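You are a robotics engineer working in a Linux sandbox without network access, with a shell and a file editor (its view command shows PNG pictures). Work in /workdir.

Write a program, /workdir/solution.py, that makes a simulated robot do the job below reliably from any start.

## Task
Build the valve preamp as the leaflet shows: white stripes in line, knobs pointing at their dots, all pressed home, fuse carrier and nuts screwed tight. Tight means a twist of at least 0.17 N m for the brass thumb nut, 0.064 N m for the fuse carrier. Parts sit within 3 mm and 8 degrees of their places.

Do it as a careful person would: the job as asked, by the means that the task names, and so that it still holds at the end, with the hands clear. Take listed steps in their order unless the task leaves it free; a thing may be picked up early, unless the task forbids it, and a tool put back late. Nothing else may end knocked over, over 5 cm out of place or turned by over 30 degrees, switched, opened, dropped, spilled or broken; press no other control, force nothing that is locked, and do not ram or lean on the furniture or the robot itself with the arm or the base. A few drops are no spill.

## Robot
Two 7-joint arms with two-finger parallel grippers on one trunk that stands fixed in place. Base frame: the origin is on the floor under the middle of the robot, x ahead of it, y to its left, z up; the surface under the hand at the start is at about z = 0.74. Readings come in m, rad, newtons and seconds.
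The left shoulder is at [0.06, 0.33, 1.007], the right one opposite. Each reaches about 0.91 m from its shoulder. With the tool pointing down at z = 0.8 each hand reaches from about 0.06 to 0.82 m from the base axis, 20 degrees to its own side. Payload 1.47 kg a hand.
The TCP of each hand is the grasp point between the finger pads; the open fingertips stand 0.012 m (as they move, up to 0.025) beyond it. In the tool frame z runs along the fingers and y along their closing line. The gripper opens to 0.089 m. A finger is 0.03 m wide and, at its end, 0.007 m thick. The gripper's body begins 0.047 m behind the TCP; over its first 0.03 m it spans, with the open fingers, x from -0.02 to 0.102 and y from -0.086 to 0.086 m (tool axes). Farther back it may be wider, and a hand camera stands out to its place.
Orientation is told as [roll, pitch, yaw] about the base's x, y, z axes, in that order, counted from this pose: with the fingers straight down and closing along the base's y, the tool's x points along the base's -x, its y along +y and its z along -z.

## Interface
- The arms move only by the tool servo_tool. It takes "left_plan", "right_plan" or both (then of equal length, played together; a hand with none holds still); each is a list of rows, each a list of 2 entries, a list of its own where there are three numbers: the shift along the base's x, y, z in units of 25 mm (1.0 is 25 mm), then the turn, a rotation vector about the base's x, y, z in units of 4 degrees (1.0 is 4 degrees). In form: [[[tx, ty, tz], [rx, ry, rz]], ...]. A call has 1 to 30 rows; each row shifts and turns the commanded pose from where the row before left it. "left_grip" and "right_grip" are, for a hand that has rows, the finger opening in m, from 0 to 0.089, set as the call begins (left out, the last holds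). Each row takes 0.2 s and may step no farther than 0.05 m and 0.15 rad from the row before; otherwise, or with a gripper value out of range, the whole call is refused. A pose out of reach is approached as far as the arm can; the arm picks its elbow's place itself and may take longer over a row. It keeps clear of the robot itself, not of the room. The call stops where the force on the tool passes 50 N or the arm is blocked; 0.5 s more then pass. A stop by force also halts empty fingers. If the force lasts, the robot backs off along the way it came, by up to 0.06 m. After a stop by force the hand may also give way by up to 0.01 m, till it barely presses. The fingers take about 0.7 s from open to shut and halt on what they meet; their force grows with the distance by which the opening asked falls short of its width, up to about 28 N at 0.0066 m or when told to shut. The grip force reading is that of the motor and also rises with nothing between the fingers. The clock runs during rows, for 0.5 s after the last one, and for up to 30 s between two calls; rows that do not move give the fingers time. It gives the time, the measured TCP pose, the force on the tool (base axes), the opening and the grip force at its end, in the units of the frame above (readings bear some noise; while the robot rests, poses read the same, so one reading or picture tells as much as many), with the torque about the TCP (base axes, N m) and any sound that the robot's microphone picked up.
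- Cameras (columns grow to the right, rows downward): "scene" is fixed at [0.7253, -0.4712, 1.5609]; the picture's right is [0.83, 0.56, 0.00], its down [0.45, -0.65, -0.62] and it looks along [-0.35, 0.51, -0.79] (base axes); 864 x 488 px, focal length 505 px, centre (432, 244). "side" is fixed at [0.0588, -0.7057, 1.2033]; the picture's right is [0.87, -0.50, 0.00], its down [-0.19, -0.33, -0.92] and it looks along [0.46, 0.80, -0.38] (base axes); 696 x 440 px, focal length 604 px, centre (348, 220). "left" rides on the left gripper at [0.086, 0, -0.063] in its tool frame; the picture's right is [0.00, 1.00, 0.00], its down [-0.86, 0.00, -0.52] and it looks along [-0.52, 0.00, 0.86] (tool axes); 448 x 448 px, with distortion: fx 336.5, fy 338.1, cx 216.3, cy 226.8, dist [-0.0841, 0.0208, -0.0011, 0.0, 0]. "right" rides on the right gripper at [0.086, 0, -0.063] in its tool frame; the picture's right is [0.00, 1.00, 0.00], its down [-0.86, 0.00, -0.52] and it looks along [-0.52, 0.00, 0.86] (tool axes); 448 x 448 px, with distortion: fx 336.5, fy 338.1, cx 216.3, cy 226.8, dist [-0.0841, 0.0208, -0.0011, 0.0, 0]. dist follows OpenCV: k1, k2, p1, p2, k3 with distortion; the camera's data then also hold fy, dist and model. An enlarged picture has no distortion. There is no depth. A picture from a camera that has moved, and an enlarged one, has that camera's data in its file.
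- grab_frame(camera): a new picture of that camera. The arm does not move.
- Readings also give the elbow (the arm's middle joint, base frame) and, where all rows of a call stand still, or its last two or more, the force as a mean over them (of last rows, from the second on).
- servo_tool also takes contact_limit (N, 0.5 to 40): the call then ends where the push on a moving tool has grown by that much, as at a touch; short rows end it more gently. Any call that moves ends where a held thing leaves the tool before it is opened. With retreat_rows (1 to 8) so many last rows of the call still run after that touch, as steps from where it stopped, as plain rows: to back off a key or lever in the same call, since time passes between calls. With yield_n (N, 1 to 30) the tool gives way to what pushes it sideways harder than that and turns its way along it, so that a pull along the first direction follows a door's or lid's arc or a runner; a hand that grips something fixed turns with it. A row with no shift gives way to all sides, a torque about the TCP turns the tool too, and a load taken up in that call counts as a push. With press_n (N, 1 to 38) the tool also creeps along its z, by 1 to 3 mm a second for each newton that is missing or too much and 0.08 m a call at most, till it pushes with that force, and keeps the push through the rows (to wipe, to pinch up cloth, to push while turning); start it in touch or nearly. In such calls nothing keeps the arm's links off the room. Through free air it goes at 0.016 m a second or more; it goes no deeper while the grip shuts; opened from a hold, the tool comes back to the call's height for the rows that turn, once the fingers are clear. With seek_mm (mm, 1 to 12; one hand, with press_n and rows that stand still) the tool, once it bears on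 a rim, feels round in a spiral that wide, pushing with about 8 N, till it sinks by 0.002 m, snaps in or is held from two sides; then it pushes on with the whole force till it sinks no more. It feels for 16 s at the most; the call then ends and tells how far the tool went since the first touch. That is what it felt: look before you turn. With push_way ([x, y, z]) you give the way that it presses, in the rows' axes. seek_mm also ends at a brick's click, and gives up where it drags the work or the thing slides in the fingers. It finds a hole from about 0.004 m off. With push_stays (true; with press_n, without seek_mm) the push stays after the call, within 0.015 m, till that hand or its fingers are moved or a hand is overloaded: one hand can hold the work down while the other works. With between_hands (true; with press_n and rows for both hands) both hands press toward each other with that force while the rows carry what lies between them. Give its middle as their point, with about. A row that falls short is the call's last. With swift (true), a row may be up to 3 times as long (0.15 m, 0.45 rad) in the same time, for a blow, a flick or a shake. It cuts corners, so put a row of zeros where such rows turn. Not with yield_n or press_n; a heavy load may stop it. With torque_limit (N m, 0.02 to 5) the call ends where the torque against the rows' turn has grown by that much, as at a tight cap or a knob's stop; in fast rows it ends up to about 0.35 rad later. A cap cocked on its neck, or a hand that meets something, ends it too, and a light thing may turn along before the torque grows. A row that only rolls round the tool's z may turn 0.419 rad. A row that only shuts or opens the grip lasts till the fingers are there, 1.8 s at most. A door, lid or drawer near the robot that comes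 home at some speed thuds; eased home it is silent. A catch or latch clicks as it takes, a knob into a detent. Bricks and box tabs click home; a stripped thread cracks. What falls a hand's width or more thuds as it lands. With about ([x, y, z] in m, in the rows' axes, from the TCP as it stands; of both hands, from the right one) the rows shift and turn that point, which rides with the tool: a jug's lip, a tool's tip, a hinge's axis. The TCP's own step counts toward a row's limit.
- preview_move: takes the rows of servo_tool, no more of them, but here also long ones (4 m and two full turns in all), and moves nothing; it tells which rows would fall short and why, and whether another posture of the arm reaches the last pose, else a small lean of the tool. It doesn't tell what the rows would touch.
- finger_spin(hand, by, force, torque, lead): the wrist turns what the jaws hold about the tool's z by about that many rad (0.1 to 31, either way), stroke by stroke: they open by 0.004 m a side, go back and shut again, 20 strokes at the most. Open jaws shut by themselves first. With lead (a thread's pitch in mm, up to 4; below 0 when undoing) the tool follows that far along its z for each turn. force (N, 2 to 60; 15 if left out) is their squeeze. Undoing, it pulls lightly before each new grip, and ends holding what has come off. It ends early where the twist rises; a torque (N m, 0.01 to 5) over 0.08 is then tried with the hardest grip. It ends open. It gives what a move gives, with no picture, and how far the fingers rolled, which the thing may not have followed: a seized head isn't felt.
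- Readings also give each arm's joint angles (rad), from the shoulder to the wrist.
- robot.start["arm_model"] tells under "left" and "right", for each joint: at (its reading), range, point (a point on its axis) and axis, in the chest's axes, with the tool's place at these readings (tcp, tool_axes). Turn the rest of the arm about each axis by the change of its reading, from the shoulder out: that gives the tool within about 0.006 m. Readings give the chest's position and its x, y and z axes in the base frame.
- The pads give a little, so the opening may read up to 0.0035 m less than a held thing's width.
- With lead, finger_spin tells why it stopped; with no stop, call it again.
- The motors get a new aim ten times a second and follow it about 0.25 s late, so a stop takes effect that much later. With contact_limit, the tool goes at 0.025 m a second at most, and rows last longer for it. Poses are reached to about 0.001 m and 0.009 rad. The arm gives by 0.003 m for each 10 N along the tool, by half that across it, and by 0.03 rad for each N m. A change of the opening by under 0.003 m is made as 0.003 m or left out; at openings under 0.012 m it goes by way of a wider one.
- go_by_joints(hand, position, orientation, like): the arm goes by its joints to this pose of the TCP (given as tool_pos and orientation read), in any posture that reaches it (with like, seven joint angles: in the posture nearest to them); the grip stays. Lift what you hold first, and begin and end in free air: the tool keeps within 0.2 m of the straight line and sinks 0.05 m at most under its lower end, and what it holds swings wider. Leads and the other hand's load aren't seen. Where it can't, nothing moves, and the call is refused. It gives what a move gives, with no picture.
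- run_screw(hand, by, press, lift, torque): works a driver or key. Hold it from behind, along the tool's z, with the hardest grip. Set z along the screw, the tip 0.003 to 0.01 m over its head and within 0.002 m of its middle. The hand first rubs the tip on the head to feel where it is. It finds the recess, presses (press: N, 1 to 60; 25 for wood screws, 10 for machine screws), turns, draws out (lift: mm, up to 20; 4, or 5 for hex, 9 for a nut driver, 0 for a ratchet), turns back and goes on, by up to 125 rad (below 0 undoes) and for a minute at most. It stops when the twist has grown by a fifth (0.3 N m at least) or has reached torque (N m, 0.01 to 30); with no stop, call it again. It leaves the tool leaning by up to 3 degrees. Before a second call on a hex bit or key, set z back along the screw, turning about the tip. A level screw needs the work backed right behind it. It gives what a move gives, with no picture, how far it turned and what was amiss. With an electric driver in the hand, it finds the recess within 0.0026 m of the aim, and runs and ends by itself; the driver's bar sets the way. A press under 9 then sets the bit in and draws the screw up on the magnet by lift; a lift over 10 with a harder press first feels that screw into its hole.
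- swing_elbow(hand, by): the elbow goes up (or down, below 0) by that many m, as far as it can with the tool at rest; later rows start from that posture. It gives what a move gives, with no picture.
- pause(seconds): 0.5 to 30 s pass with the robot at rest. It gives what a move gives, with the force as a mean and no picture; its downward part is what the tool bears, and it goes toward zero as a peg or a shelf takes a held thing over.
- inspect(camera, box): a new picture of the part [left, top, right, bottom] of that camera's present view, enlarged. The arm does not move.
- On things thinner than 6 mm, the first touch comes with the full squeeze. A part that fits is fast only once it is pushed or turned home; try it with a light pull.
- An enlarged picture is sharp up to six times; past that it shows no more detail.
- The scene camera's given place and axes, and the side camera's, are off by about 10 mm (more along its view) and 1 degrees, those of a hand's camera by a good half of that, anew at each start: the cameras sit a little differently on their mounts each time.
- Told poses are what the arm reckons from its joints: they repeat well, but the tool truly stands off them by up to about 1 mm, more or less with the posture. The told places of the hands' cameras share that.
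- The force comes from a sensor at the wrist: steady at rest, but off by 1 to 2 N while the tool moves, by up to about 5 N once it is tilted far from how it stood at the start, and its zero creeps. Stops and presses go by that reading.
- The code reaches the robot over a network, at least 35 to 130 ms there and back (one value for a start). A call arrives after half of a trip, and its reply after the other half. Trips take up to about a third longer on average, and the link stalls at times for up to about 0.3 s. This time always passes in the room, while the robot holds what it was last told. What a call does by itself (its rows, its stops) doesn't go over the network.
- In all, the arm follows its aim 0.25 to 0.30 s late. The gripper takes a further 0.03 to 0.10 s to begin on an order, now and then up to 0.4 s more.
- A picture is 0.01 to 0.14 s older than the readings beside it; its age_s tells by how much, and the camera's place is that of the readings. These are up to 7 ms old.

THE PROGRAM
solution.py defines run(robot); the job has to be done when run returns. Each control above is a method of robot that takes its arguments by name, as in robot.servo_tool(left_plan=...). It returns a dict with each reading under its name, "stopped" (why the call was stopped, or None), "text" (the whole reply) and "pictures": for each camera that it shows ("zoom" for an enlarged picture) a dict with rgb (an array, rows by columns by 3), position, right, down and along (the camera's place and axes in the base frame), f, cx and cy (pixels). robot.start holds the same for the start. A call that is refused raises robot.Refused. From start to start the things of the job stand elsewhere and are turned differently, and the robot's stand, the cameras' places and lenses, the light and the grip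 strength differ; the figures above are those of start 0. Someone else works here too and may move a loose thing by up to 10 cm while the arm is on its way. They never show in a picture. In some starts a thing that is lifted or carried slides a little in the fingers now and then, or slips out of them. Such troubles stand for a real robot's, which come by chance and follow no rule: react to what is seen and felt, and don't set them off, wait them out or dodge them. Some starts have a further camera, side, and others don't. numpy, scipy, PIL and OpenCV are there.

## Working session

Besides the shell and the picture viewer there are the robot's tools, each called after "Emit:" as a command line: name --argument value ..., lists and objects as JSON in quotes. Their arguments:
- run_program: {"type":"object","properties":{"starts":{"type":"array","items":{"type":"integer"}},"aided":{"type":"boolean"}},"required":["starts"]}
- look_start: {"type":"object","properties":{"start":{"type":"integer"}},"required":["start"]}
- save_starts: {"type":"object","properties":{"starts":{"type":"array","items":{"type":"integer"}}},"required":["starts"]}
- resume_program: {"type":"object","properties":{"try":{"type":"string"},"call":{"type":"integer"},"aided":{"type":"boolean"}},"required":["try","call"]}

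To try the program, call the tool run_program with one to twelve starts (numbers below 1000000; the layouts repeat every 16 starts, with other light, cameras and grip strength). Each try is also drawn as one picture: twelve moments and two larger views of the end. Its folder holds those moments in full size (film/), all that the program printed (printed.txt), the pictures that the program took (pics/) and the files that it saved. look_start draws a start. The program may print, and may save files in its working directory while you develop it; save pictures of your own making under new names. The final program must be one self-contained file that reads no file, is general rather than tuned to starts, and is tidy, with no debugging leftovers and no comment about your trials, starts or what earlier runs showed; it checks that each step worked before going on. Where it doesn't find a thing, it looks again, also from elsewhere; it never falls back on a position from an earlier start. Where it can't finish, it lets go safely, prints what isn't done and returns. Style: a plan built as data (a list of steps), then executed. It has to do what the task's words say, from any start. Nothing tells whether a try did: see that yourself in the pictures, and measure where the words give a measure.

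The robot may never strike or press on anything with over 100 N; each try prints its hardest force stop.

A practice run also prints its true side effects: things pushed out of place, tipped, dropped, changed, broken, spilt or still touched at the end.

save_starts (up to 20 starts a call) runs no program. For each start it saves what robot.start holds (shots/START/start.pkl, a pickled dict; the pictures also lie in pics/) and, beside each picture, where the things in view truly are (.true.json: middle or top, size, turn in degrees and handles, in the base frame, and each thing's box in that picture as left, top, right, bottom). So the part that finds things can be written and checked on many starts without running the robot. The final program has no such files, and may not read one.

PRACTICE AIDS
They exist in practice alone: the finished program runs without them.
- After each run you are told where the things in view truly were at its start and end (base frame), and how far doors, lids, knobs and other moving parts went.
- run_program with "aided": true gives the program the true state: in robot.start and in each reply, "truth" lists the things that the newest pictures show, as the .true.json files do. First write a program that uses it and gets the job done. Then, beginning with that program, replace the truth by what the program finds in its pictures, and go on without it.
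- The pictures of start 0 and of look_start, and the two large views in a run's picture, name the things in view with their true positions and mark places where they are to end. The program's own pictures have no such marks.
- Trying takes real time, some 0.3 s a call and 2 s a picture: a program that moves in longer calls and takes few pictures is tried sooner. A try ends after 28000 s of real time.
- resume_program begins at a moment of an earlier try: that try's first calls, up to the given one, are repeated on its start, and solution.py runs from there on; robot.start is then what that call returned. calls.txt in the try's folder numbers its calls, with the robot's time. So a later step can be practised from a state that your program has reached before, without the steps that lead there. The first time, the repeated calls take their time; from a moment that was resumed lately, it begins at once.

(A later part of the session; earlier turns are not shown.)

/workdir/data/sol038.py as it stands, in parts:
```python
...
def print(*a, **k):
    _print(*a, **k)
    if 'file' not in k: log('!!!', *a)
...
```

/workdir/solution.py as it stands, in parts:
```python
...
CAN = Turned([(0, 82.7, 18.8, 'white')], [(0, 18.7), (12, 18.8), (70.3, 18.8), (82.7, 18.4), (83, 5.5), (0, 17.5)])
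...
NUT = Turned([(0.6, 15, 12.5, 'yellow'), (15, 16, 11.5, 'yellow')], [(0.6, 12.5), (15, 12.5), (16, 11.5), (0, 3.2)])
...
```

Emit:
run_program --starts '[80,81,82,85,86,87,89,90,91,93,94,95]'

```text
start 80: the program ran to its end; ended at 3101 s after 1181 calls; force stops 0; side effects: none; picture: runs/041_start80/film.png
truly, at the start (base frame, m): preamp chassis middle [0.475, 0.115, 0.834], turned 82.0 degrees; black valve guard middle [0.478, -0.236, 0.766], turned 3.0 degrees; small valve middle [0.408, 0.341, 0.791], turned -87.0 degrees; small valve middle [0.548, 0.349, 0.791], turned -87.0 degrees; large valve middle [0.478, 0.345, 0.799], turned -87.0 degrees; red input transformer middle [0.478, 0.45, 0.769], turned -111.0 degrees; blue capacitor middle [0.431, -0.098, 0.793], turned -87.0 degrees; screening can middle [0.635, 0.404, 0.771], turned 138.0 degrees; brass thumb nut middle [0.331, 0.383, 0.76], turned -72.0 degrees; blue capacitor middle [0.501, -0.094, 0.793], turned -87.0 degrees; screening can middle [0.617, 0.481, 0.771], turned -155.0 degrees; brass thumb nut middle [0.357, 0.467, 0.76], turned 148.0 degrees; fuse carrier middle [0.31, -0.106, 0.762], turned -163.0 degrees; red pointer knob middle [0.449, -0.175, 0.761], turned -158.0 degrees; blue pointer knob middle [0.54, -0.144, 0.761], turned -174.0 degrees; yellow pointer knob middle [0.349, -0.145, 0.761], turned -119.0 degrees
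truly, at the end (base frame, m): preamp chassis middle [0.475, 0.116, 0.834], turned 82.0 degrees; black valve guard middle [0.418, 0.123, 0.902], turned -98.0 degrees; small valve middle [0.408, 0.055, 0.84], turned 81.0 degrees; small valve middle [0.418, 0.124, 0.84], turned 80.0 degrees; large valve middle [0.428, 0.193, 0.847], turned 82.0 degrees; red input transformer middle [0.462, 0.026, 0.832], turned 81.0 degrees; blue capacitor middle [0.481, 0.155, 0.831], turned -68.0 degrees; screening can middle [0.408, 0.055, 0.844], turned 53.0 degrees; brass thumb nut middle [0.4, 0.003, 0.914], turned -44.0 degrees; blue capacitor middle [0.472, 0.091, 0.831], turned 142.0 degrees; screening can middle [0.418, 0.124, 0.844], turned -169.0 degrees; brass thumb nut middle [0.436, 0.245, 0.914], turned -28.0 degrees; fuse carrier middle [0.49, 0.214, 0.824], turned 176.0 degrees; red pointer knob middle [0.518, 0.008, 0.815], turned 83.0 degrees; blue pointer knob middle [0.526, 0.063, 0.815], turned 82.0 degrees; yellow pointer knob middle [0.534, 0.117, 0.815], turned 82.0 degrees
transformer T1: the left hand was stopped: stopped in row 19 (left hand): the held thing left the tool; the commanded pose is now the measured one
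knob GAIN: the red knob has moved
valve guard: the right hand was stopped: stopped in row 5 (right hand): the held thing left the tool; the commanded pose is now the measured one
valve guard: the guard would not go in
the guard would not go down
The preamp is built.

start 81: the program ran to its end; ended at 2698 s after 1056 calls; force stops 0; side effects: none; picture: runs/041_start81/film.png
truly, at the start (base frame, m): preamp chassis middle [0.516, 0.112, 0.834], turned -93.0 degrees; black valve guard middle [0.499, -0.248, 0.766], turned -3.0 degrees; small valve middle [0.491, 0.385, 0.769], turned 79.0 degrees; small valve middle [0.626, 0.327, 0.791], turned -93.0 degrees; large valve middle [0.556, 0.33, 0.799], turned -93.0 degrees; red input transformer middle [0.353, 0.15, 0.769], turned 51.0 degrees; blue capacitor middle [0.466, -0.106, 0.793], turned -93.0 degrees; screening can middle [0.709, 0.375, 0.771], turned 156.0 degrees; brass thumb nut middle [0.437, 0.439, 0.76], turned -26.0 degrees; blue capacitor middle [0.536, -0.109, 0.793], turned -93.0 degrees; screening can middle [0.402, 0.492, 0.77], turned -102.0 degrees; brass thumb nut middle [0.539, 0.472, 0.76], turned -22.0 degrees; fuse carrier middle [0.394, -0.029, 0.762], turned 24.0 degrees; red pointer knob middle [0.479, -0.18, 0.761], turned -54.0 degrees; blue pointer knob middle [0.569, -0.195, 0.761], turned 88.0 degrees; yellow pointer knob middle [0.343, -0.122, 0.761], turned 0.0 degrees
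truly, at the end (base frame, m): preamp chassis middle [0.516, 0.112, 0.834], turned -93.0 degrees; black valve guard middle [0.573, 0.109, 0.902], turned -93.0 degrees; small valve middle [0.574, 0.109, 0.84], turned -93.0 degrees; small valve middle [0.577, 0.179, 0.84], turned -96.0 degrees; large valve middle [0.57, 0.039, 0.847], turned -92.0 degrees; red input transformer middle [0.52, 0.202, 0.832], turned -94.0 degrees; blue capacitor middle [0.514, 0.072, 0.831], turned -3.0 degrees; screening can middle [0.577, 0.179, 0.844], turned 162.0 degrees; brass thumb nut middle [0.568, -0.013, 0.914], turned 179.0 degrees; blue capacitor middle [0.517, 0.137, 0.831], turned -33.0 degrees; screening can middle [0.574, 0.109, 0.844], turned 27.0 degrees; brass thumb nut middle [0.579, 0.231, 0.914], turned 155.0 degrees; fuse carrier middle [0.511, 0.012, 0.824], turned 147.0 degrees; red pointer knob middle [0.462, 0.215, 0.815], turned -93.0 degrees; blue pointer knob middle [0.46, 0.16, 0.815], turned -92.0 degrees; yellow pointer knob middle [0.457, 0.105, 0.815], turned -93.0 degrees
transformer T1: the transformer would not go down
The preamp is built.

start 82: the program ran to its end; ended at 2253 s after 783 calls; force stops 0; side effects: none; picture: runs/041_start82/film.png
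truly, at the start (base frame, m): preamp chassis middle [0.572, 0.124, 0.834], turned -83.0 degrees; black valve guard middle [0.587, -0.26, 0.766], turned 2.0 degrees; small valve middle [0.523, 0.318, 0.791], turned -88.0 degrees; small valve middle [0.663, 0.324, 0.791], turned -88.0 degrees; large valve middle [0.593, 0.321, 0.799], turned -88.0 degrees; red input transformer middle [0.427, 0.106, 0.769], turned 75.0 degrees; blue capacitor middle [0.541, -0.122, 0.793], turned -88.0 degrees; screening can middle [0.411, 0.44, 0.771], turned 171.0 degrees; brass thumb nut middle [0.468, 0.459, 0.76], turned 67.0 degrees; blue capacitor middle [0.611, -0.119, 0.793], turned -88.0 degrees; screening can middle [0.698, 0.383, 0.771], turned -151.0 degrees; brass thumb nut middle [0.515, 0.388, 0.76], turned -88.0 degrees; fuse carrier middle [0.409, -0.119, 0.754], turned 152.0 degrees; red pointer knob middle [0.514, -0.195, 0.761], turned 38.0 degrees; blue pointer knob middle [0.646, -0.167, 0.761], turned -21.0 degrees; yellow pointer knob middle [0.435, -0.216, 0.761], turned -30.0 degrees
truly, at the end (base frame, m): preamp chassis middle [0.572, 0.124, 0.834], turned -83.0 degrees; black valve guard middle [0.631, 0.131, 0.902], turned 97.0 degrees; small valve middle [0.63, 0.13, 0.839], turned -83.0 degrees; small valve middle [0.621, 0.2, 0.839], turned -85.0 degrees; large valve middle [0.638, 0.061, 0.847], turned -84.0 degrees; red input transformer middle [0.562, 0.213, 0.832], turned -84.0 degrees; blue capacitor middle [0.577, 0.084, 0.831], turned -53.0 degrees; screening can middle [0.63, 0.13, 0.844], turned 98.0 degrees; brass thumb nut middle [0.644, 0.009, 0.914], turned 8.0 degrees; blue capacitor middle [0.569, 0.148, 0.831], turned -83.0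 degrees; screening can middle [0.622, 0.2, 0.844], turned -83.0 degrees; brass thumb nut middle [0.616, 0.252, 0.914], turned -85.0 degrees; fuse carrier middle [0.584, 0.024, 0.824], turned -66.0 degrees; red pointer knob middle [0.503, 0.216, 0.815], turned -84.0 degrees; blue pointer knob middle [0.509, 0.161, 0.815], turned -82.0 degrees; yellow pointer knob middle [0.516, 0.107, 0.815], turned -82.0 degrees
The preamp is built.

start 85: the program ran to its end; ended at 2385 s after 863 calls; force stops 0; side effects: none; picture: runs/041_start85/film.png
truly, at the start (base frame, m): preamp chassis middle [0.547, -0.125, 0.834], turned -89.0 degrees; black valve guard middle [0.556, -0.485, 0.766], turned 1.0 degrees; small valve middle [0.517, 0.05, 0.786], turned -138.0 degrees; small valve middle [0.641, 0.098, 0.791], turned -89.0 degrees; large valve middle [0.571, 0.096, 0.799], turned -89.0 degrees; red input transformer middle [0.416, -0.041, 0.769], turned 13.0 degrees; blue capacitor middle [0.513, -0.346, 0.793], turned -89.0 degrees; screening can middle [0.743, 0.18, 0.771], turned 49.0 degrees; brass thumb nut middle [0.427, 0.192, 0.76], turned -26.0 degrees; blue capacitor middle [0.583, -0.344, 0.793], turned -89.0 degrees; screening can middle [0.626, 0.239, 0.771], turned -149.0 degrees; brass thumb nut middle [0.522, 0.133, 0.76], turned -174.0 degrees; fuse carrier middle [0.407, -0.296, 0.761], turned -88.0 degrees; red pointer knob middle [0.514, -0.416, 0.761], turned -77.0 degrees; blue pointer knob middle [0.636, -0.348, 0.761], turned 71.0 degrees; yellow pointer knob middle [0.469, -0.436, 0.761], turned -124.0 degrees
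truly, at the end (base frame, m): preamp chassis middle [0.547, -0.125, 0.834], turned -89.0 degrees; black valve guard middle [0.605, -0.123, 0.902], turned -89.0 degrees; small valve middle [0.604, -0.123, 0.84], turned -88.0 degrees; small valve middle [0.603, -0.053, 0.839], turned -88.0 degrees; large valve middle [0.606, -0.193, 0.848], turned -90.0 degrees; red input transformer middle [0.544, -0.035, 0.832], turned -89.0 degrees; blue capacitor middle [0.548, -0.165, 0.831], turned -134.0 degrees; screening can middle [0.603, -0.053, 0.844], turned -105.0 degrees; brass thumb nut middle [0.607, -0.245, 0.914], turned -45.0 degrees; blue capacitor middle [0.546, -0.1, 0.831], turned 151.0 degrees; screening can middle [0.605, -0.123, 0.844], turned -14.0 degrees; brass thumb nut middle [0.602, -0.001, 0.914], turned -136.0 degrees; fuse carrier middle [0.549, -0.225, 0.824], turned 17.0 degrees; red pointer knob middle [0.486, -0.026, 0.815], turned -88.0 degrees; blue pointer knob middle [0.488, -0.081, 0.815], turned -89.0 degrees; yellow pointer knob middle [0.489, -0.136, 0.815], turned -89.0 degrees
The preamp is built.

start 86: the program ran to its end; ended at 2409 s after 930 calls; force stops 0; side effects: none; picture: runs/041_start86/film.png
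truly, at the start (base frame, m): preamp chassis middle [0.441, 0.048, 0.834], turned 86.0 degrees; black valve guard middle [0.508, -0.285, 0.766], turned 4.0 degrees; small valve middle [0.432, 0.291, 0.791], turned -86.0 degrees; small valve middle [0.571, 0.3, 0.791], turned -86.0 degrees; large valve middle [0.502, 0.296, 0.799], turned -86.0 degrees; red input transformer middle [0.338, 0.241, 0.769], turned -92.0 degrees; blue capacitor middle [0.459, -0.148, 0.793], turned -86.0 degrees; screening can middle [0.303, 0.415, 0.771], turned 129.0 degrees; brass thumb nut middle [0.381, 0.373, 0.76], turned 8.0 degrees; blue capacitor middle [0.529, -0.144, 0.793], turned -86.0 degrees; screening can middle [0.482, 0.45, 0.771], turned 58.0 degrees; brass thumb nut middle [0.423, 0.393, 0.76], turned 75.0 degrees; fuse carrier middle [0.389, -0.152, 0.774], turned -86.0 degrees; red pointer knob middle [0.504, -0.214, 0.761], turned -5.0 degrees; blue pointer knob middle [0.582, -0.217, 0.761], turned -41.0 degrees; yellow pointer knob middle [0.427, -0.216, 0.761], turned -69.0 degrees
truly, at the end (base frame, m): preamp chassis middle [0.44, 0.049, 0.834], turned 86.0 degrees; black valve guard middle [0.383, 0.054, 0.902], turned -94.0 degrees; small valve middle [0.378, -0.017, 0.839], turned 89.0 degrees; small valve middle [0.382, 0.053, 0.84], turned 87.0 degrees; large valve middle [0.387, 0.123, 0.847], turned 85.0 degrees; red input transformer middle [0.433, -0.041, 0.833], turned 86.0 degrees; blue capacitor middle [0.439, 0.024, 0.831], turned 161.0 degrees; screening can middle [0.383, 0.053, 0.844], turned -64.0 degrees; brass thumb nut middle [0.374, -0.069, 0.914], turned 146.0 degrees; blue capacitor middle [0.443, 0.089, 0.831], turned -19.0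 degrees; screening can middle [0.378, -0.017, 0.844], turned 131.0 degrees; brass thumb nut middle [0.391, 0.175, 0.914], turned 90.0 degrees; fuse carrier middle [0.447, 0.149, 0.824], turned 92.0 degrees; red pointer knob middle [0.491, -0.055, 0.815], turned 85.0 degrees; blue pointer knob middle [0.495, 0.0, 0.815], turned 86.0 degrees; yellow pointer knob middle [0.499, 0.055, 0.815], turned 85.0 degrees
can over V2: no can is to be seen
The preamp is built.

start 87: the program ran to its end; ended at 2267 s after 814 calls; force stops 0; side effects: none; picture: runs/041_start87/film.png
truly, at the start (base frame, m): preamp chassis middle [0.544, 0.119, 0.834], turned -90.0 degrees; black valve guard middle [0.547, -0.241, 0.766], turned 0.0 degrees; small valve middle [0.502, 0.339, 0.791], turned -90.0 degrees; small valve middle [0.635, 0.296, 0.786], turned -167.0 degrees; large valve middle [0.572, 0.34, 0.799], turned -90.0 degrees; red input transformer middle [0.402, 0.488, 0.769], turned 140.0 degrees; blue capacitor middle [0.506, -0.101, 0.793], turned -90.0 degrees; screening can middle [0.597, 0.468, 0.77], turned -98.0 degrees; brass thumb nut middle [0.455, 0.377, 0.76], turned 43.0 degrees; blue capacitor middle [0.576, -0.1, 0.793], turned -90.0 degrees; screening can middle [0.558, 0.414, 0.771], turned 123.0 degrees; brass thumb nut middle [0.497, 0.409, 0.76], turned -90.0 degrees; fuse carrier middle [0.436, -0.102, 0.774], turned -90.0 degrees; red pointer knob middle [0.498, -0.311, 0.752], turned -171.0 degrees; blue pointer knob middle [0.547, -0.149, 0.761], turned 141.0 degrees; yellow pointer knob middle [0.377, -0.181, 0.761], turned 174.0 degrees
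truly, at the end (base frame, m): preamp chassis middle [0.544, 0.119, 0.834], turned -90.0 degrees; black valve guard middle [0.602, 0.121, 0.902], turned 90.0 degrees; small valve middle [0.602, 0.19, 0.84], turned -89.0 degrees; small valve middle [0.602, 0.12, 0.839], turned -91.0 degrees; large valve middle [0.602, 0.05, 0.847], turned -90.0 degrees; red input transformer middle [0.543, 0.209, 0.832], turned -91.0 degrees; blue capacitor middle [0.544, 0.079, 0.831], turned -150.0 degrees; screening can middle [0.602, 0.12, 0.844], turned 150.0 degrees; brass thumb nut middle [0.603, -0.002, 0.914], turned 96.0 degrees; blue capacitor middle [0.543, 0.144, 0.831], turned -59.0 degrees; screening can middle [0.601, 0.19, 0.844], turned -101.0 degrees; brass thumb nut middle [0.601, 0.242, 0.914], turned -119.0 degrees; fuse carrier middle [0.544, 0.019, 0.824], turned -89.0 degrees; red pointer knob middle [0.485, 0.219, 0.815], turned -89.0 degrees; blue pointer knob middle [0.485, 0.164, 0.815], turned -90.0 degrees; yellow pointer knob middle [0.486, 0.109, 0.815], turned -90.0 degrees
The preamp is built.

start 89: the program ran to its end; ended at 2794 s after 1054 calls; force stops 0; side effects: none; picture: runs/041_start89/film.png
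truly, at the start (base frame, m): preamp chassis middle [0.561, -0.012, 0.834], turned -91.0 degrees; black valve guard middle [0.552, -0.372, 0.766], turned -1.0 degrees; small valve middle [0.51, 0.164, 0.767], turned 103.0 degrees; small valve middle [0.696, 0.244, 0.767], turned 101.0 degrees; large valve middle [0.596, 0.207, 0.799], turned -91.0 degrees; red input transformer middle [0.77, 0.279, 0.769], turned -78.0 degrees; blue capacitor middle [0.515, -0.231, 0.793], turned -91.0 degrees; screening can middle [0.428, 0.072, 0.771], turned -37.0 degrees; brass thumb nut middle [0.458, 0.281, 0.76], turned -91.0 degrees; blue capacitor middle [0.585, -0.232, 0.793], turned -91.0 degrees; screening can middle [0.575, 0.269, 0.771], turned -108.0 degrees; brass thumb nut middle [0.515, 0.333, 0.76], turned -150.0 degrees; fuse carrier middle [0.391, -0.124, 0.762], turned 152.0 degrees; red pointer knob middle [0.536, -0.282, 0.761], turned 19.0 degrees; blue pointer knob middle [0.583, -0.302, 0.761], turned -109.0 degrees; yellow pointer knob middle [0.455, -0.298, 0.761], turned 51.0 degrees
truly, at the end (base frame, m): preamp chassis middle [0.561, -0.012, 0.834], turned -91.0 degrees; black valve guard middle [0.619, -0.013, 0.902], turned -92.0 degrees; small valve middle [0.62, 0.057, 0.839], turned -91.0 degrees; small valve middle [0.619, -0.013, 0.839], turned -92.0 degrees; large valve middle [0.617, -0.083, 0.847], turned -92.0 degrees; red input transformer middle [0.563, 0.078, 0.832], turned -92.0 degrees; blue capacitor middle [0.56, -0.052, 0.831], turned 164.0 degrees; screening can middle [0.619, -0.013, 0.844], turned 29.0 degrees; brass thumb nut middle [0.622, 0.109, 0.914], turned 178.0 degrees; blue capacitor middle [0.561, 0.013, 0.831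], turned 14.0 degrees; screening can middle [0.62, 0.057, 0.844], turned -166.0 degrees; brass thumb nut middle [0.616, -0.135, 0.914], turned 21.0 degrees; fuse carrier middle [0.558, -0.112, 0.824], turned -44.0 degrees; red pointer knob middle [0.505, 0.09, 0.815], turned -92.0 degrees; blue pointer knob middle [0.504, 0.035, 0.815], turned -91.0 degrees; yellow pointer knob middle [0.502, -0.02, 0.815], turned -91.0 degrees
left thumb nut: the nut has moved
The preamp is built.

start 90: the program ran to its end; ended at 2758 s after 1046 calls; force stops 0; side effects: none; picture: runs/041_start90/film.png
truly, at the start (base frame, m): preamp chassis middle [0.434, -0.06, 0.834], turned -84.0 degrees; black valve guard middle [0.471, -0.418, 0.766], turned 6.0 degrees; small valve middle [0.345, 0.228, 0.767], turned 179.0 degrees; small valve middle [0.49, 0.22, 0.768], turned 112.0 degrees; large valve middle [0.442, 0.162, 0.799], turned -84.0 degrees; red input transformer middle [0.265, 0.031, 0.769], turned 3.0 degrees; blue capacitor middle [0.417, -0.283, 0.793], turned -84.0 degrees; screening can middle [0.525, 0.314, 0.771], turned -107.0 degrees; brass thumb nut middle [0.321, 0.275, 0.76], turned -150.0 degrees; blue capacitor middle [0.486, -0.276, 0.793], turned -84.0 degrees; screening can middle [0.559, 0.248, 0.771], turned -130.0 degrees; brass thumb nut middle [0.365, 0.293, 0.76], turned 98.0 degrees; fuse carrier middle [0.266, -0.264, 0.759], turned -167.0 degrees; red pointer knob middle [0.406, -0.362, 0.761], turned -127.0 degrees; blue pointer knob middle [0.477, -0.35, 0.761], turned 160.0 degrees; yellow pointer knob middle [0.325, -0.354, 0.761], turned 55.0 degrees
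truly, at the end (base frame, m): preamp chassis middle [0.434, -0.06, 0.834], turned -84.0 degrees; black valve guard middle [0.492, -0.053, 0.902], turned 96.0 degrees; small valve middle [0.492, -0.054, 0.84], turned -85.0 degrees; small valve middle [0.485, 0.016, 0.839], turned -84.0 degrees; large valve middle [0.498, -0.124, 0.847], turned -84.0 degrees; red input transformer middle [0.425, 0.03, 0.832], turned -85.0 degrees; blue capacitor middle [0.438, -0.1, 0.831], turned -9.0 degrees; screening can middle [0.492, -0.054, 0.844], turned -39.0 degrees; brass thumb nut middle [0.504, -0.175, 0.914], turned -25.0 degrees; blue capacitor middle [0.432, -0.035, 0.831], turned 156.0 degrees; screening can middle [0.485, 0.016, 0.844], turned -69.0 degrees; brass thumb nut middle [0.48, 0.067, 0.914], turned -3.0 degrees; fuse carrier middle [0.444, -0.159, 0.824], turned -101.0 degrees; red pointer knob middle [0.366, 0.034, 0.815], turned -82.0 degrees; blue pointer knob middle [0.372, -0.021, 0.815], turned -84.0 degrees; yellow pointer knob middle [0.377, -0.076, 0.815], turned -84.0 degrees
fuse carrier F1: the right hand was stopped: stopped in row 26 (right hand): the held thing left the tool; the commanded pose is now the measured one
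knob TONE: the blue knob has moved
The preamp is built.

start 91: the program ran to its end; ended at 2679 s after 931 calls; force stops 0; side effects: none; picture: runs/041_start91/film.png
truly, at the start (base frame, m): preamp chassis middle [0.618, -0.042, 0.834], turned -86.0 degrees; black valve guard middle [0.645, -0.401, 0.766], turned 4.0 degrees; small valve middle [0.562, 0.175, 0.791], turned -86.0 degrees; small valve middle [0.69, 0.139, 0.767], turned -105.0 degrees; large valve middle [0.632, 0.18, 0.799], turned -86.0 degrees; red input transformer middle [0.461, 0.039, 0.769], turned -22.0 degrees; blue capacitor middle [0.594, -0.264, 0.793], turned -86.0 degrees; screening can middle [0.478, 0.22, 0.771], turned -98.0 degrees; brass thumb nut middle [0.465, 0.269, 0.76], turned 158.0 degrees; blue capacitor middle [0.664, -0.259, 0.793], turned -86.0 degrees; screening can middle [0.555, 0.33, 0.771], turned -89.0 degrees; brass thumb nut middle [0.552, 0.244, 0.76], turned -86.0 degrees; fuse carrier middle [0.546, -0.228, 0.762], turned -90.0 degrees; red pointer knob middle [0.6, -0.334, 0.761], turned -74.0 degrees; blue pointer knob middle [0.669, -0.329, 0.761], turned -104.0 degrees; yellow pointer knob middle [0.519, -0.345, 0.761], turned 49.0 degrees
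truly, at the end (base frame, m): preamp chassis middle [0.618, -0.042, 0.834], turned -86.0 degrees; black valve guard middle [0.676, -0.037, 0.902], turned 94.0 degrees; small valve middle [0.671, 0.032, 0.84], turned -86.0 degrees; small valve middle [0.676, -0.037, 0.84], turned -87.0 degrees; large valve middle [0.681, -0.107, 0.847], turned -85.0 degrees; red input transformer middle [0.611, 0.048, 0.832], turned -86.0 degrees; blue capacitor middle [0.621, -0.082, 0.831], turned -11.0 degrees; screening can middle [0.671, 0.032, 0.844], turned 48.0 degrees; brass thumb nut middle [0.685, -0.159, 0.914], turned 81.0 degrees; blue capacitor middle [0.616, -0.017, 0.831], turned 5.0 degrees; screening can middle [0.676, -0.037, 0.844], turned -101.0 degrees; brass thumb nut middle [0.667, 0.084, 0.914], turned -76.0 degrees; fuse carrier middle [0.626, -0.141, 0.824], turned 35.0 degrees; red pointer knob middle [0.553, 0.054, 0.815], turned -86.0 degrees; blue pointer knob middle [0.557, -0.001, 0.815], turned -86.0 degrees; yellow pointer knob middle [0.561, -0.056, 0.815], turned -86.0 degrees
The preamp is built.

start 93: the program ran to its end; ended at 2706 s after 974 calls; force stops 0; side effects: none; picture: runs/041_start93/film.png
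truly, at the start (base frame, m): preamp chassis middle [0.522, 0.069, 0.834], turned -91.0 degrees; black valve guard middle [0.514, -0.291, 0.766], turned -1.0 degrees; small valve middle [0.487, 0.29, 0.791], turned -91.0 degrees; small valve middle [0.627, 0.286, 0.791], turned -91.0 degrees; large valve middle [0.557, 0.288, 0.799], turned -91.0 degrees; red input transformer middle [0.372, 0.109, 0.769], turned -171.0 degrees; blue capacitor middle [0.477, -0.15, 0.793], turned -91.0 degrees; screening can middle [0.692, 0.362, 0.771], turned 132.0 degrees; brass thumb nut middle [0.383, 0.385, 0.76], turned -127.0 degrees; blue capacitor middle [0.547, -0.152, 0.793], turned -91.0 degrees; screening can middle [0.601, 0.337, 0.771], turned -94.0 degrees; brass thumb nut middle [0.523, 0.336, 0.76], turned -42.0 degrees; fuse carrier middle [0.433, -0.194, 0.761], turned -118.0 degrees; red pointer knob middle [0.475, -0.22, 0.761], turned -79.0 degrees; blue pointer knob middle [0.587, -0.231, 0.761], turned -154.0 degrees; yellow pointer knob middle [0.364, -0.232, 0.761], turned -171.0 degrees
truly, at the end (base frame, m): preamp chassis middle [0.52, 0.068, 0.834], turned -91.0 degrees; black valve guard middle [0.579, 0.068, 0.902], turned -91.0 degrees; small valve middle [0.578, 0.067, 0.839], turned -91.0 degrees; small valve middle [0.58, 0.137, 0.84], turned -92.0 degrees; large valve middle [0.577, -0.003, 0.847], turned -90.0 degrees; red input transformer middle [0.521, 0.158, 0.832], turned -91.0 degrees; blue capacitor middle [0.52, 0.028, 0.831], turned -150.0 degrees; screening can middle [0.578, 0.067, 0.844], turned -105.0 degrees; brass thumb nut middle [0.577, -0.055, 0.914], turned 1.0 degrees; blue capacitor middle [0.521, 0.093, 0.831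], turned -1.0 degrees; screening can middle [0.579, 0.137, 0.844], turned -137.0 degrees; brass thumb nut middle [0.58, 0.189, 0.914], turned 10.0 degrees; fuse carrier middle [0.519, -0.032, 0.824], turned -60.0 degrees; red pointer knob middle [0.463, 0.168, 0.815], turned -89.0 degrees; blue pointer knob middle [0.463, 0.113, 0.815], turned -91.0 degrees; yellow pointer knob middle [0.462, 0.058, 0.815], turned -90.0 degrees
can over V1: the left hand has no way there
knob GAIN: its mark is -8 degrees off; fitting it anew
The preamp is built.

start 94: the program ran to its end; ended at 2668 s after 995 calls; force stops 0; side effects: none; picture: runs/041_start94/film.png
truly, at the start (base frame, m): preamp chassis middle [0.593, 0.065, 0.834], turned -86.0 degrees; black valve guard middle [0.621, -0.294, 0.766], turned 4.0 degrees; small valve middle [0.481, 0.225, 0.767], turned -89.0 degrees; small valve middle [0.679, 0.245, 0.767], turned -75.0 degrees; large valve middle [0.605, 0.287, 0.799], turned -86.0 degrees; red input transformer middle [0.455, 0.415, 0.769], turned 170.0 degrees; blue capacitor middle [0.57, -0.157, 0.793], turned -86.0 degrees; screening can middle [0.756, 0.391, 0.771], turned -84.0 degrees; brass thumb nut middle [0.433, 0.351, 0.76], turned -117.0 degrees; blue capacitor middle [0.64, -0.152, 0.793], turned -86.0 degrees; screening can middle [0.702, 0.445, 0.771], turned -74.0 degrees; brass thumb nut middle [0.542, 0.337, 0.76], turned -68.0 degrees; fuse carrier middle [0.441, -0.153, 0.762], turned -128.0 degrees; red pointer knob middle [0.58, -0.21, 0.761], turned 143.0 degrees; blue pointer knob middle [0.685, -0.225, 0.761], turned -66.0 degrees; yellow pointer knob middle [0.447, -0.223, 0.761], turned 119.0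 degrees
truly, at the end (base frame, m): preamp chassis middle [0.592, 0.065, 0.834], turned -86.0 degrees; black valve guard middle [0.65, 0.069, 0.902], turned 95.0 degrees; small valve middle [0.645, 0.139, 0.84], turned -86.0 degrees; small valve middle [0.65, 0.069, 0.839], turned -86.0 degrees; large valve middle [0.655, 0.0, 0.848], turned -85.0 degrees; red input transformer middle [0.585, 0.155, 0.832], turned -87.0 degrees; blue capacitor middle [0.595, 0.025, 0.831], turned 155.0 degrees; screening can middle [0.645, 0.139, 0.844], turned 49.0 degrees; brass thumb nut middle [0.66, -0.052, 0.914], turned -50.0 degrees; blue capacitor middle [0.59, 0.09, 0.831], turned -86.0 degrees; screening can middle [0.65, 0.069, 0.844], turned -8.0 degrees; brass thumb nut middle [0.641, 0.191, 0.914], turned -168.0 degrees; fuse carrier middle [0.6, -0.035, 0.824], turned 155.0 degrees; red pointer knob middle [0.527, 0.16, 0.815], turned -86.0 degrees; blue pointer knob middle [0.531, 0.105, 0.815], turned -85.0 degrees; yellow pointer knob middle [0.535, 0.051, 0.815], turned -85.0 degrees
can over V2: go_by_joints was refused: it found no way there; nothing moved
The preamp is built.

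start 95: the program ran to its end; ended at 3038 s after 1156 calls; force stops 0; side effects: none; picture: runs/041_start95/film.png
truly, at the start (base frame, m): preamp chassis middle [0.524, -0.075, 0.834], turned -89.0 degrees; black valve guard middle [0.527, -0.435, 0.766], turned 1.0 degrees; small valve middle [0.429, 0.199, 0.767], turned -58.0 degrees; small valve middle [0.622, 0.146, 0.791], turned -89.0 degrees; large valve middle [0.552, 0.146, 0.799], turned -89.0 degrees; red input transformer middle [0.497, 0.19, 0.769], turned 83.0 degrees; blue capacitor middle [0.486, -0.295, 0.793], turned -89.0 degrees; screening can middle [0.683, 0.274, 0.771], turned 84.0 degrees; brass thumb nut middle [0.361, 0.229, 0.76], turned 177.0 degrees; blue capacitor middle [0.556, -0.294, 0.793], turned -89.0 degrees; screening can middle [0.726, 0.175, 0.771], turned -138.0 degrees; brass thumb nut middle [0.491, 0.269, 0.76], turned -179.0 degrees; fuse carrier middle [0.375, -0.224, 0.761], turned 89.0 degrees; red pointer knob middle [0.455, -0.353, 0.761], turned -167.0 degrees; blue pointer knob middle [0.556, -0.364, 0.761], turned -107.0 degrees; yellow pointer knob middle [0.346, -0.343, 0.752], turned -88.0 degrees
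truly, at the end (base frame, m): preamp chassis middle [0.524, -0.075, 0.834], turned -90.0 degrees; black valve guard middle [0.582, -0.074, 0.902], turned -90.0 degrees; small valve middle [0.582, -0.074, 0.839], turned -88.0 degrees; small valve middle [0.581, -0.004, 0.839], turned -89.0 degrees; large valve middle [0.582, -0.144, 0.847], turned -89.0 degrees; red input transformer middle [0.523, 0.015, 0.832], turned -89.0 degrees; blue capacitor middle [0.524, -0.115, 0.831], turned 1.0 degrees; screening can middle [0.582, -0.074, 0.844], turned -61.0 degrees; brass thumb nut middle [0.583, -0.196, 0.914], turned 103.0 degrees; blue capacitor middle [0.523, -0.05, 0.831], turned 156.0 degrees; screening can middle [0.581, -0.004, 0.844], turned -146.0 degrees; brass thumb nut middle [0.581, 0.048, 0.914], turned -48.0 degrees; fuse carrier middle [0.524, -0.175, 0.824], turned -139.0 degrees; red pointer knob middle [0.465, 0.025, 0.815], turned -90.0 degrees; blue pointer knob middle [0.465, -0.03, 0.815], turned -89.0 degrees; yellow pointer knob middle [0.466, -0.085, 0.815], turned -90.0 degrees
transformer T1: the left hand was stopped: stopped in row 17 (left hand): the held thing left the tool; the commanded pose is now the measured one
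The preamp is built.
```

```bash
cd /workdir; cmp solution.py data/sol041_clean.py && echo same; ls runs/041_start80 | head; cat fits.sh; cat runs/041_start80/printed.txt; grep -n -i -E 'heard' runs/041_start80/calls.txt | head -5; head -c 600 runs/041_start80/calls.txt
```

```text
same
calls.txt
film
film.png
pics
printed.txt
solution.py
#!/bin/bash
# fits.sh RUNPREFIX: one line per run with the presses
python - "$@" <<'P'
import sys,glob,re
for d in sorted(glob.glob('/workdir/runs/'+sys.argv[1]+'*'),key=lambda d:int(d.split('start')[-1])):
    o=''; z=0; tw=[]
    def flush():
        global o,tw
        if tw: o+=' %dx[%s]'%(len(tw),' '.join(tw[-3:])); tw=[]
    for l in open(d+'/log.txt'):
        if '=== STEP' in l: flush(); o+='|'+l.split()[-1]+':'
        elif 'carry put' in l: z=float(l.split('(')[1].split()[2]); 
        elif 'servo' in l and 'yield_n' in l and '_grip' in l: tw.append(l.split('Mz ')[1][:5].replace('0.','.').strip()[:3])
        elif 'servo' in l and ('press_n' in l or 'yield_n' in l or re.search(r"'contact_limit': (3|7|2.5)}",l)):
            zz=float(l.split('(')[1].split()[2])-z; k='S' if 'seek' in l else 'p' if 'yield' in l else 'h' if '2.5' in l.split('(')[0] else 't'
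            o+=' %s%.0f%s%s'%(k,zz,'*' if 'snap' in l else '','!' if 'passed' in l else '')
        elif '!!!' in l: flush(); o+=' <%s>'%l.split('!!! ')[-1].split(': ',1)[-1].strip()[:44]
        last=l
    print(d.split('start')[-1],last.split(']')[0]+']',o)
P
transformer T1: the left hand was stopped: stopped in row 19 (left hand): the held thing left the tool; the commanded pose is now the measured one
knob GAIN: the red knob has moved
valve guard: the right hand was stopped: stopped in row 5 (right hand): the held thing left the tool; the commanded pose is now the measured one
valve guard: the guard would not go in
the guard would not go down
The preamp is built.
1 6.7 s servo_tool
2 8.8 s servo_tool
3 9.8 s go_by_joints
4 16.5 s servo_tool
5 18.6 s servo_tool
6 19.9 s go_by_joints
7 26.6 s servo_tool
8 29.3 s servo_tool
9 29.4 s inspect
10 29.5 s inspect
11 29.8 s inspect
12 30.0 s inspect
13 34.8 s servo_tool
14 34.9 s inspect
15 35.1 s inspect
16 35.2 s inspect
17 35.4 s inspect
18 42.1 s servo_tool
19 48.7 s servo_tool
20 49.9 s servo_tool
21 50.0 s inspect
22 50.2 s inspect
23 50.3 s inspect
24 50.5 s inspect
25 57.2 s servo_tool
26 60.1 s servo_tool
27 60.2 s inspect
28 60.4 s inspect
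29 60.5 s inspect
30 60.6 s inspect
31 64.5 s servo_tool
32 64
```

View /workdir/runs/041_start80/film.png

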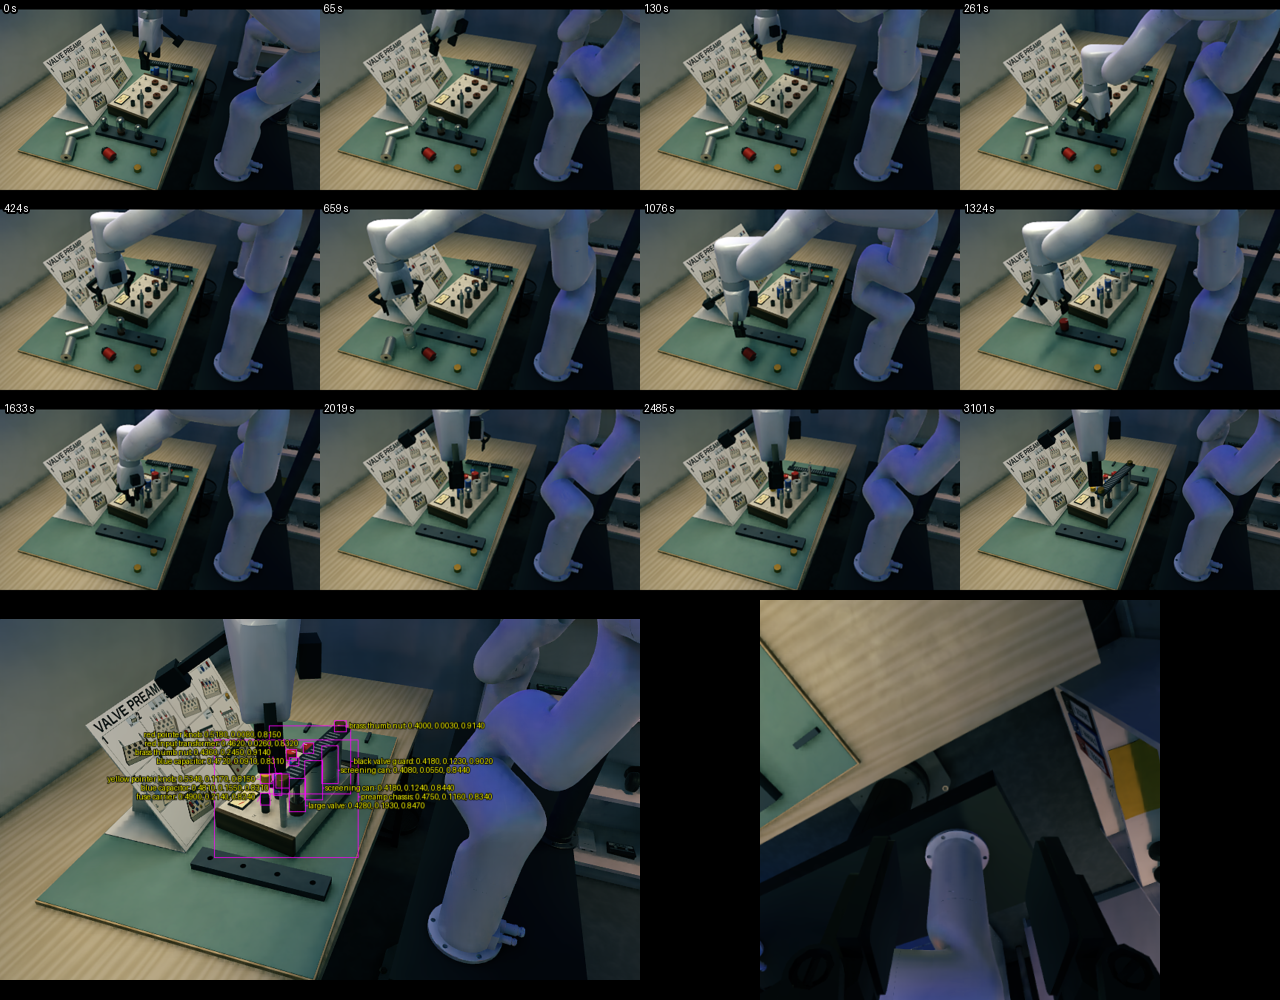

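```bash
cd /workdir; cat > /tmp/chk.py <<'EOF'
import numpy as np
# order: chassis, guard, sv, sv, lv, tr, cap, can, nut, cap, can, nut, fuse, red, blue, yellow ; x y z yaw
D={
80:"475 116 834 82;418 123 902 -98;408 55 840 81;418 124 840 80;428 193 847 82;462 26 832 81;481 155 831 0;408 55 844 0;400 3 914 0;472 91 831 0;418 124 844 0;436 245 914 0;490 214 824 0;518 8 815 83;526 63 815 82;534 117 815 82",
81:"516 112 834 -93;573 109 902 -93;574 109 840 -93;577 179 840 -96;570 39 847 -92;520 202 832 -94;514 72 831 0;577 179 844 0;568 -13 914 0;517 137 831 0;574 109 844 0;579 231 914 0;511 12 824 0;462 215 815 -93;460 160 815 -92;457 105 815 -93",
82:"572 124 834 -83;631 131 902 97;630 130 839 -83;621 200 839 -85;638 61 847 -84;562 213 832 -84;577 84 831 0;630 130 844 0;644 9 914 0;569 148 831 0;622 200 844 0;616 252 914 0;584 24 824 0;503 216 815 -84;509 161 815 -82;516 107 815 -82",
85:"547 -125 834 -89;605 -123 902 -89;604 -123 840 -88;603 -53 839 -88;606 -193 848 -90;544 -35 832 -89;548 -165 831 0;603 -53 844 0;607 -245 914 0;546 -100 831 0;605 -123 844 0;602 -1 914 0;549 -225 824 0;486 -26 815 -88;488 -81 815 -89;489 -136 815 -89",
86:"440 49 834 86;383 54 902 -94;378 -17 839 89;382 53 840 87;387 123 847 85;433 -41 833 86;439 24 831 0;383 53 844 0;374 -69 914 0;443 89 831 0;378 -17 844 0;391 175 914 0;447 149 824 0;491 -55 815 85;495 0 815 86;499 55 815 85",
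87:"544 119 834 -90;602 121 902 90;602 190 840 -89;602 120 839 -91;602 50 847 -90;543 209 832 -91;544 79 831 0;602 120 844 0;603 -2 914 0;543 144 831 0;601 190 844 0;601 242 914 0;544 19 824 0;485 219 815 -89;485 164 815 -90;486 109 815 -90",
89:"561 -12 834 -91;619 -13 902 -92;620 57 839 -91;619 -13 839 -92;617 -83 847 -92;563 78 832 -92;560 -52 831 0;619 -13 844 0;622 109 914 0;561 13 831 0;620 57 844 0;616 -135 914 0;558 -112 824 0;505 90 815 -92;504 35 815 -91;502 -20 815 -91",
90:"434 -60 834 -84;492 -53 902 96;492 -54 840 -85;485 16 839 -84;498 -124 847 -84;425 30 832 -85;438 -100 831 0;492 -54 844 0;504 -175 914 0;432 -35 831 0;485 16 844 0;480 67 914 0;444 -159 824 0;366 34 815 -82;372 -21 815 -84;377 -76 815 -84",
91:"618 -42 834 -86;676 -37 902 94;671 32 840 -86;676 -37 840 -87;681 -107 847 -85;611 48 832 -86;621 -82 831 0;671 32 844 0;685 -159 914 0;616 -17 831 0;676 -37 844 0;667 84 914 0;626 -141 824 0;553 54 815 -86;557 -1 815 -86;561 -56 815 -86",
93:"520 68 834 -91;579 68 902 -91;578 67 839 -91;580 137 840 -92;577 -3 847 -90;521 158 832 -91;520 28 831 0;578 67 844 0;577 -55 914 0;521 93 831 0;579 137 844 0;580 189 914 0;519 -32 824 0;463 168 815 -89;463 113 815 -91;462 58 815 -90",
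94:"592 65 834 -86;650 69 902 95;645 139 840 -86;650 69 839 -86;655 0 848 -85;585 155 832 -87;595 25 831 0;645 139 844 0;660 -52 914 0;590 90 831 0;650 69 844 0;641 191 914 0;600 -35 824 0;527 160 815 -86;531 105 815 -85;535 51 815 -85",
95:"524 -75 834 -90;582 -74 902 -90;582 -74 839 -88;581 -4 839 -89;582 -144 847 -89;523 15 832 -89;524 -115 831 0;582 -74 844 0;583 -196 914 0;523 -50 831 0;581 -4 844 0;581 48 914 0;524 -175 824 0;465 25 815 -90;465 -30 815 -89;466 -85 815 -90"}
SV=[(-70,58,839.5),(0,58,839.5)];CAN=[(-70,58,844),(0,58,844)];CAP=[(-25,0,831),(40,0,831)];NUT=[(-122,58,914),(122,58,914)]
G=[[(0,58,902)],SV,SV,[(70,58,847.5)],[(-90,0,832.5)],CAP,CAN,NUT,CAP,CAN,NUT,[(100,0,824)],[(-100,-58,815)],[(-45,-58,815)],[(10,-58,815)]]
for s,t in D.items():
    A=np.array([r.split() for r in t.split(';')],float); a=np.radians(A[0,3]); R=np.array([[np.cos(a),np.sin(a)],[-np.sin(a),np.cos(a)]])
    L=np.c_[(A[1:,:2]-A[0,:2])@R.T,A[1:,2]]
    e=[np.linalg.norm(np.array(g)-l,axis=1).min() for g,l in zip(G,L)]
    y=[abs((A[k,3]-A[0,3]+180)%360-180) for k in(2,3,4,5,13,14,15)]
    print(s,'worst place %.1f mm'%max(e),'worst mark %.0f deg'%max(y))
EOF
python /tmp/chk.py; grep -c '' solution.py; grep -n -E 'open\(|import ' solution.py
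```

```text
80 worst place 1.5 mm worst mark 2 deg
81 worst place 1.3 mm worst mark 3 deg
82 worst place 1.4 mm worst mark 2 deg
85 worst place 1.5 mm worst mark 1 deg
86 worst place 1.3 mm worst mark 3 deg
87 worst place 2.0 mm worst mark 1 deg
89 worst place 1.3 mm worst mark 1 deg
90 worst place 1.2 mm worst mark 2 deg
91 worst place 1.3 mm worst mark 1 deg
93 worst place 1.4 mm worst mark 2 deg
94 worst place 1.8 mm worst mark 1 deg
95 worst place 1.5 mm worst mark 2 deg
2068
7:import re
8:from dataclasses import dataclass, replace
9:from itertools import chain
11:import cv2
12:import numpy as np
13:from scipy import ndimage
```

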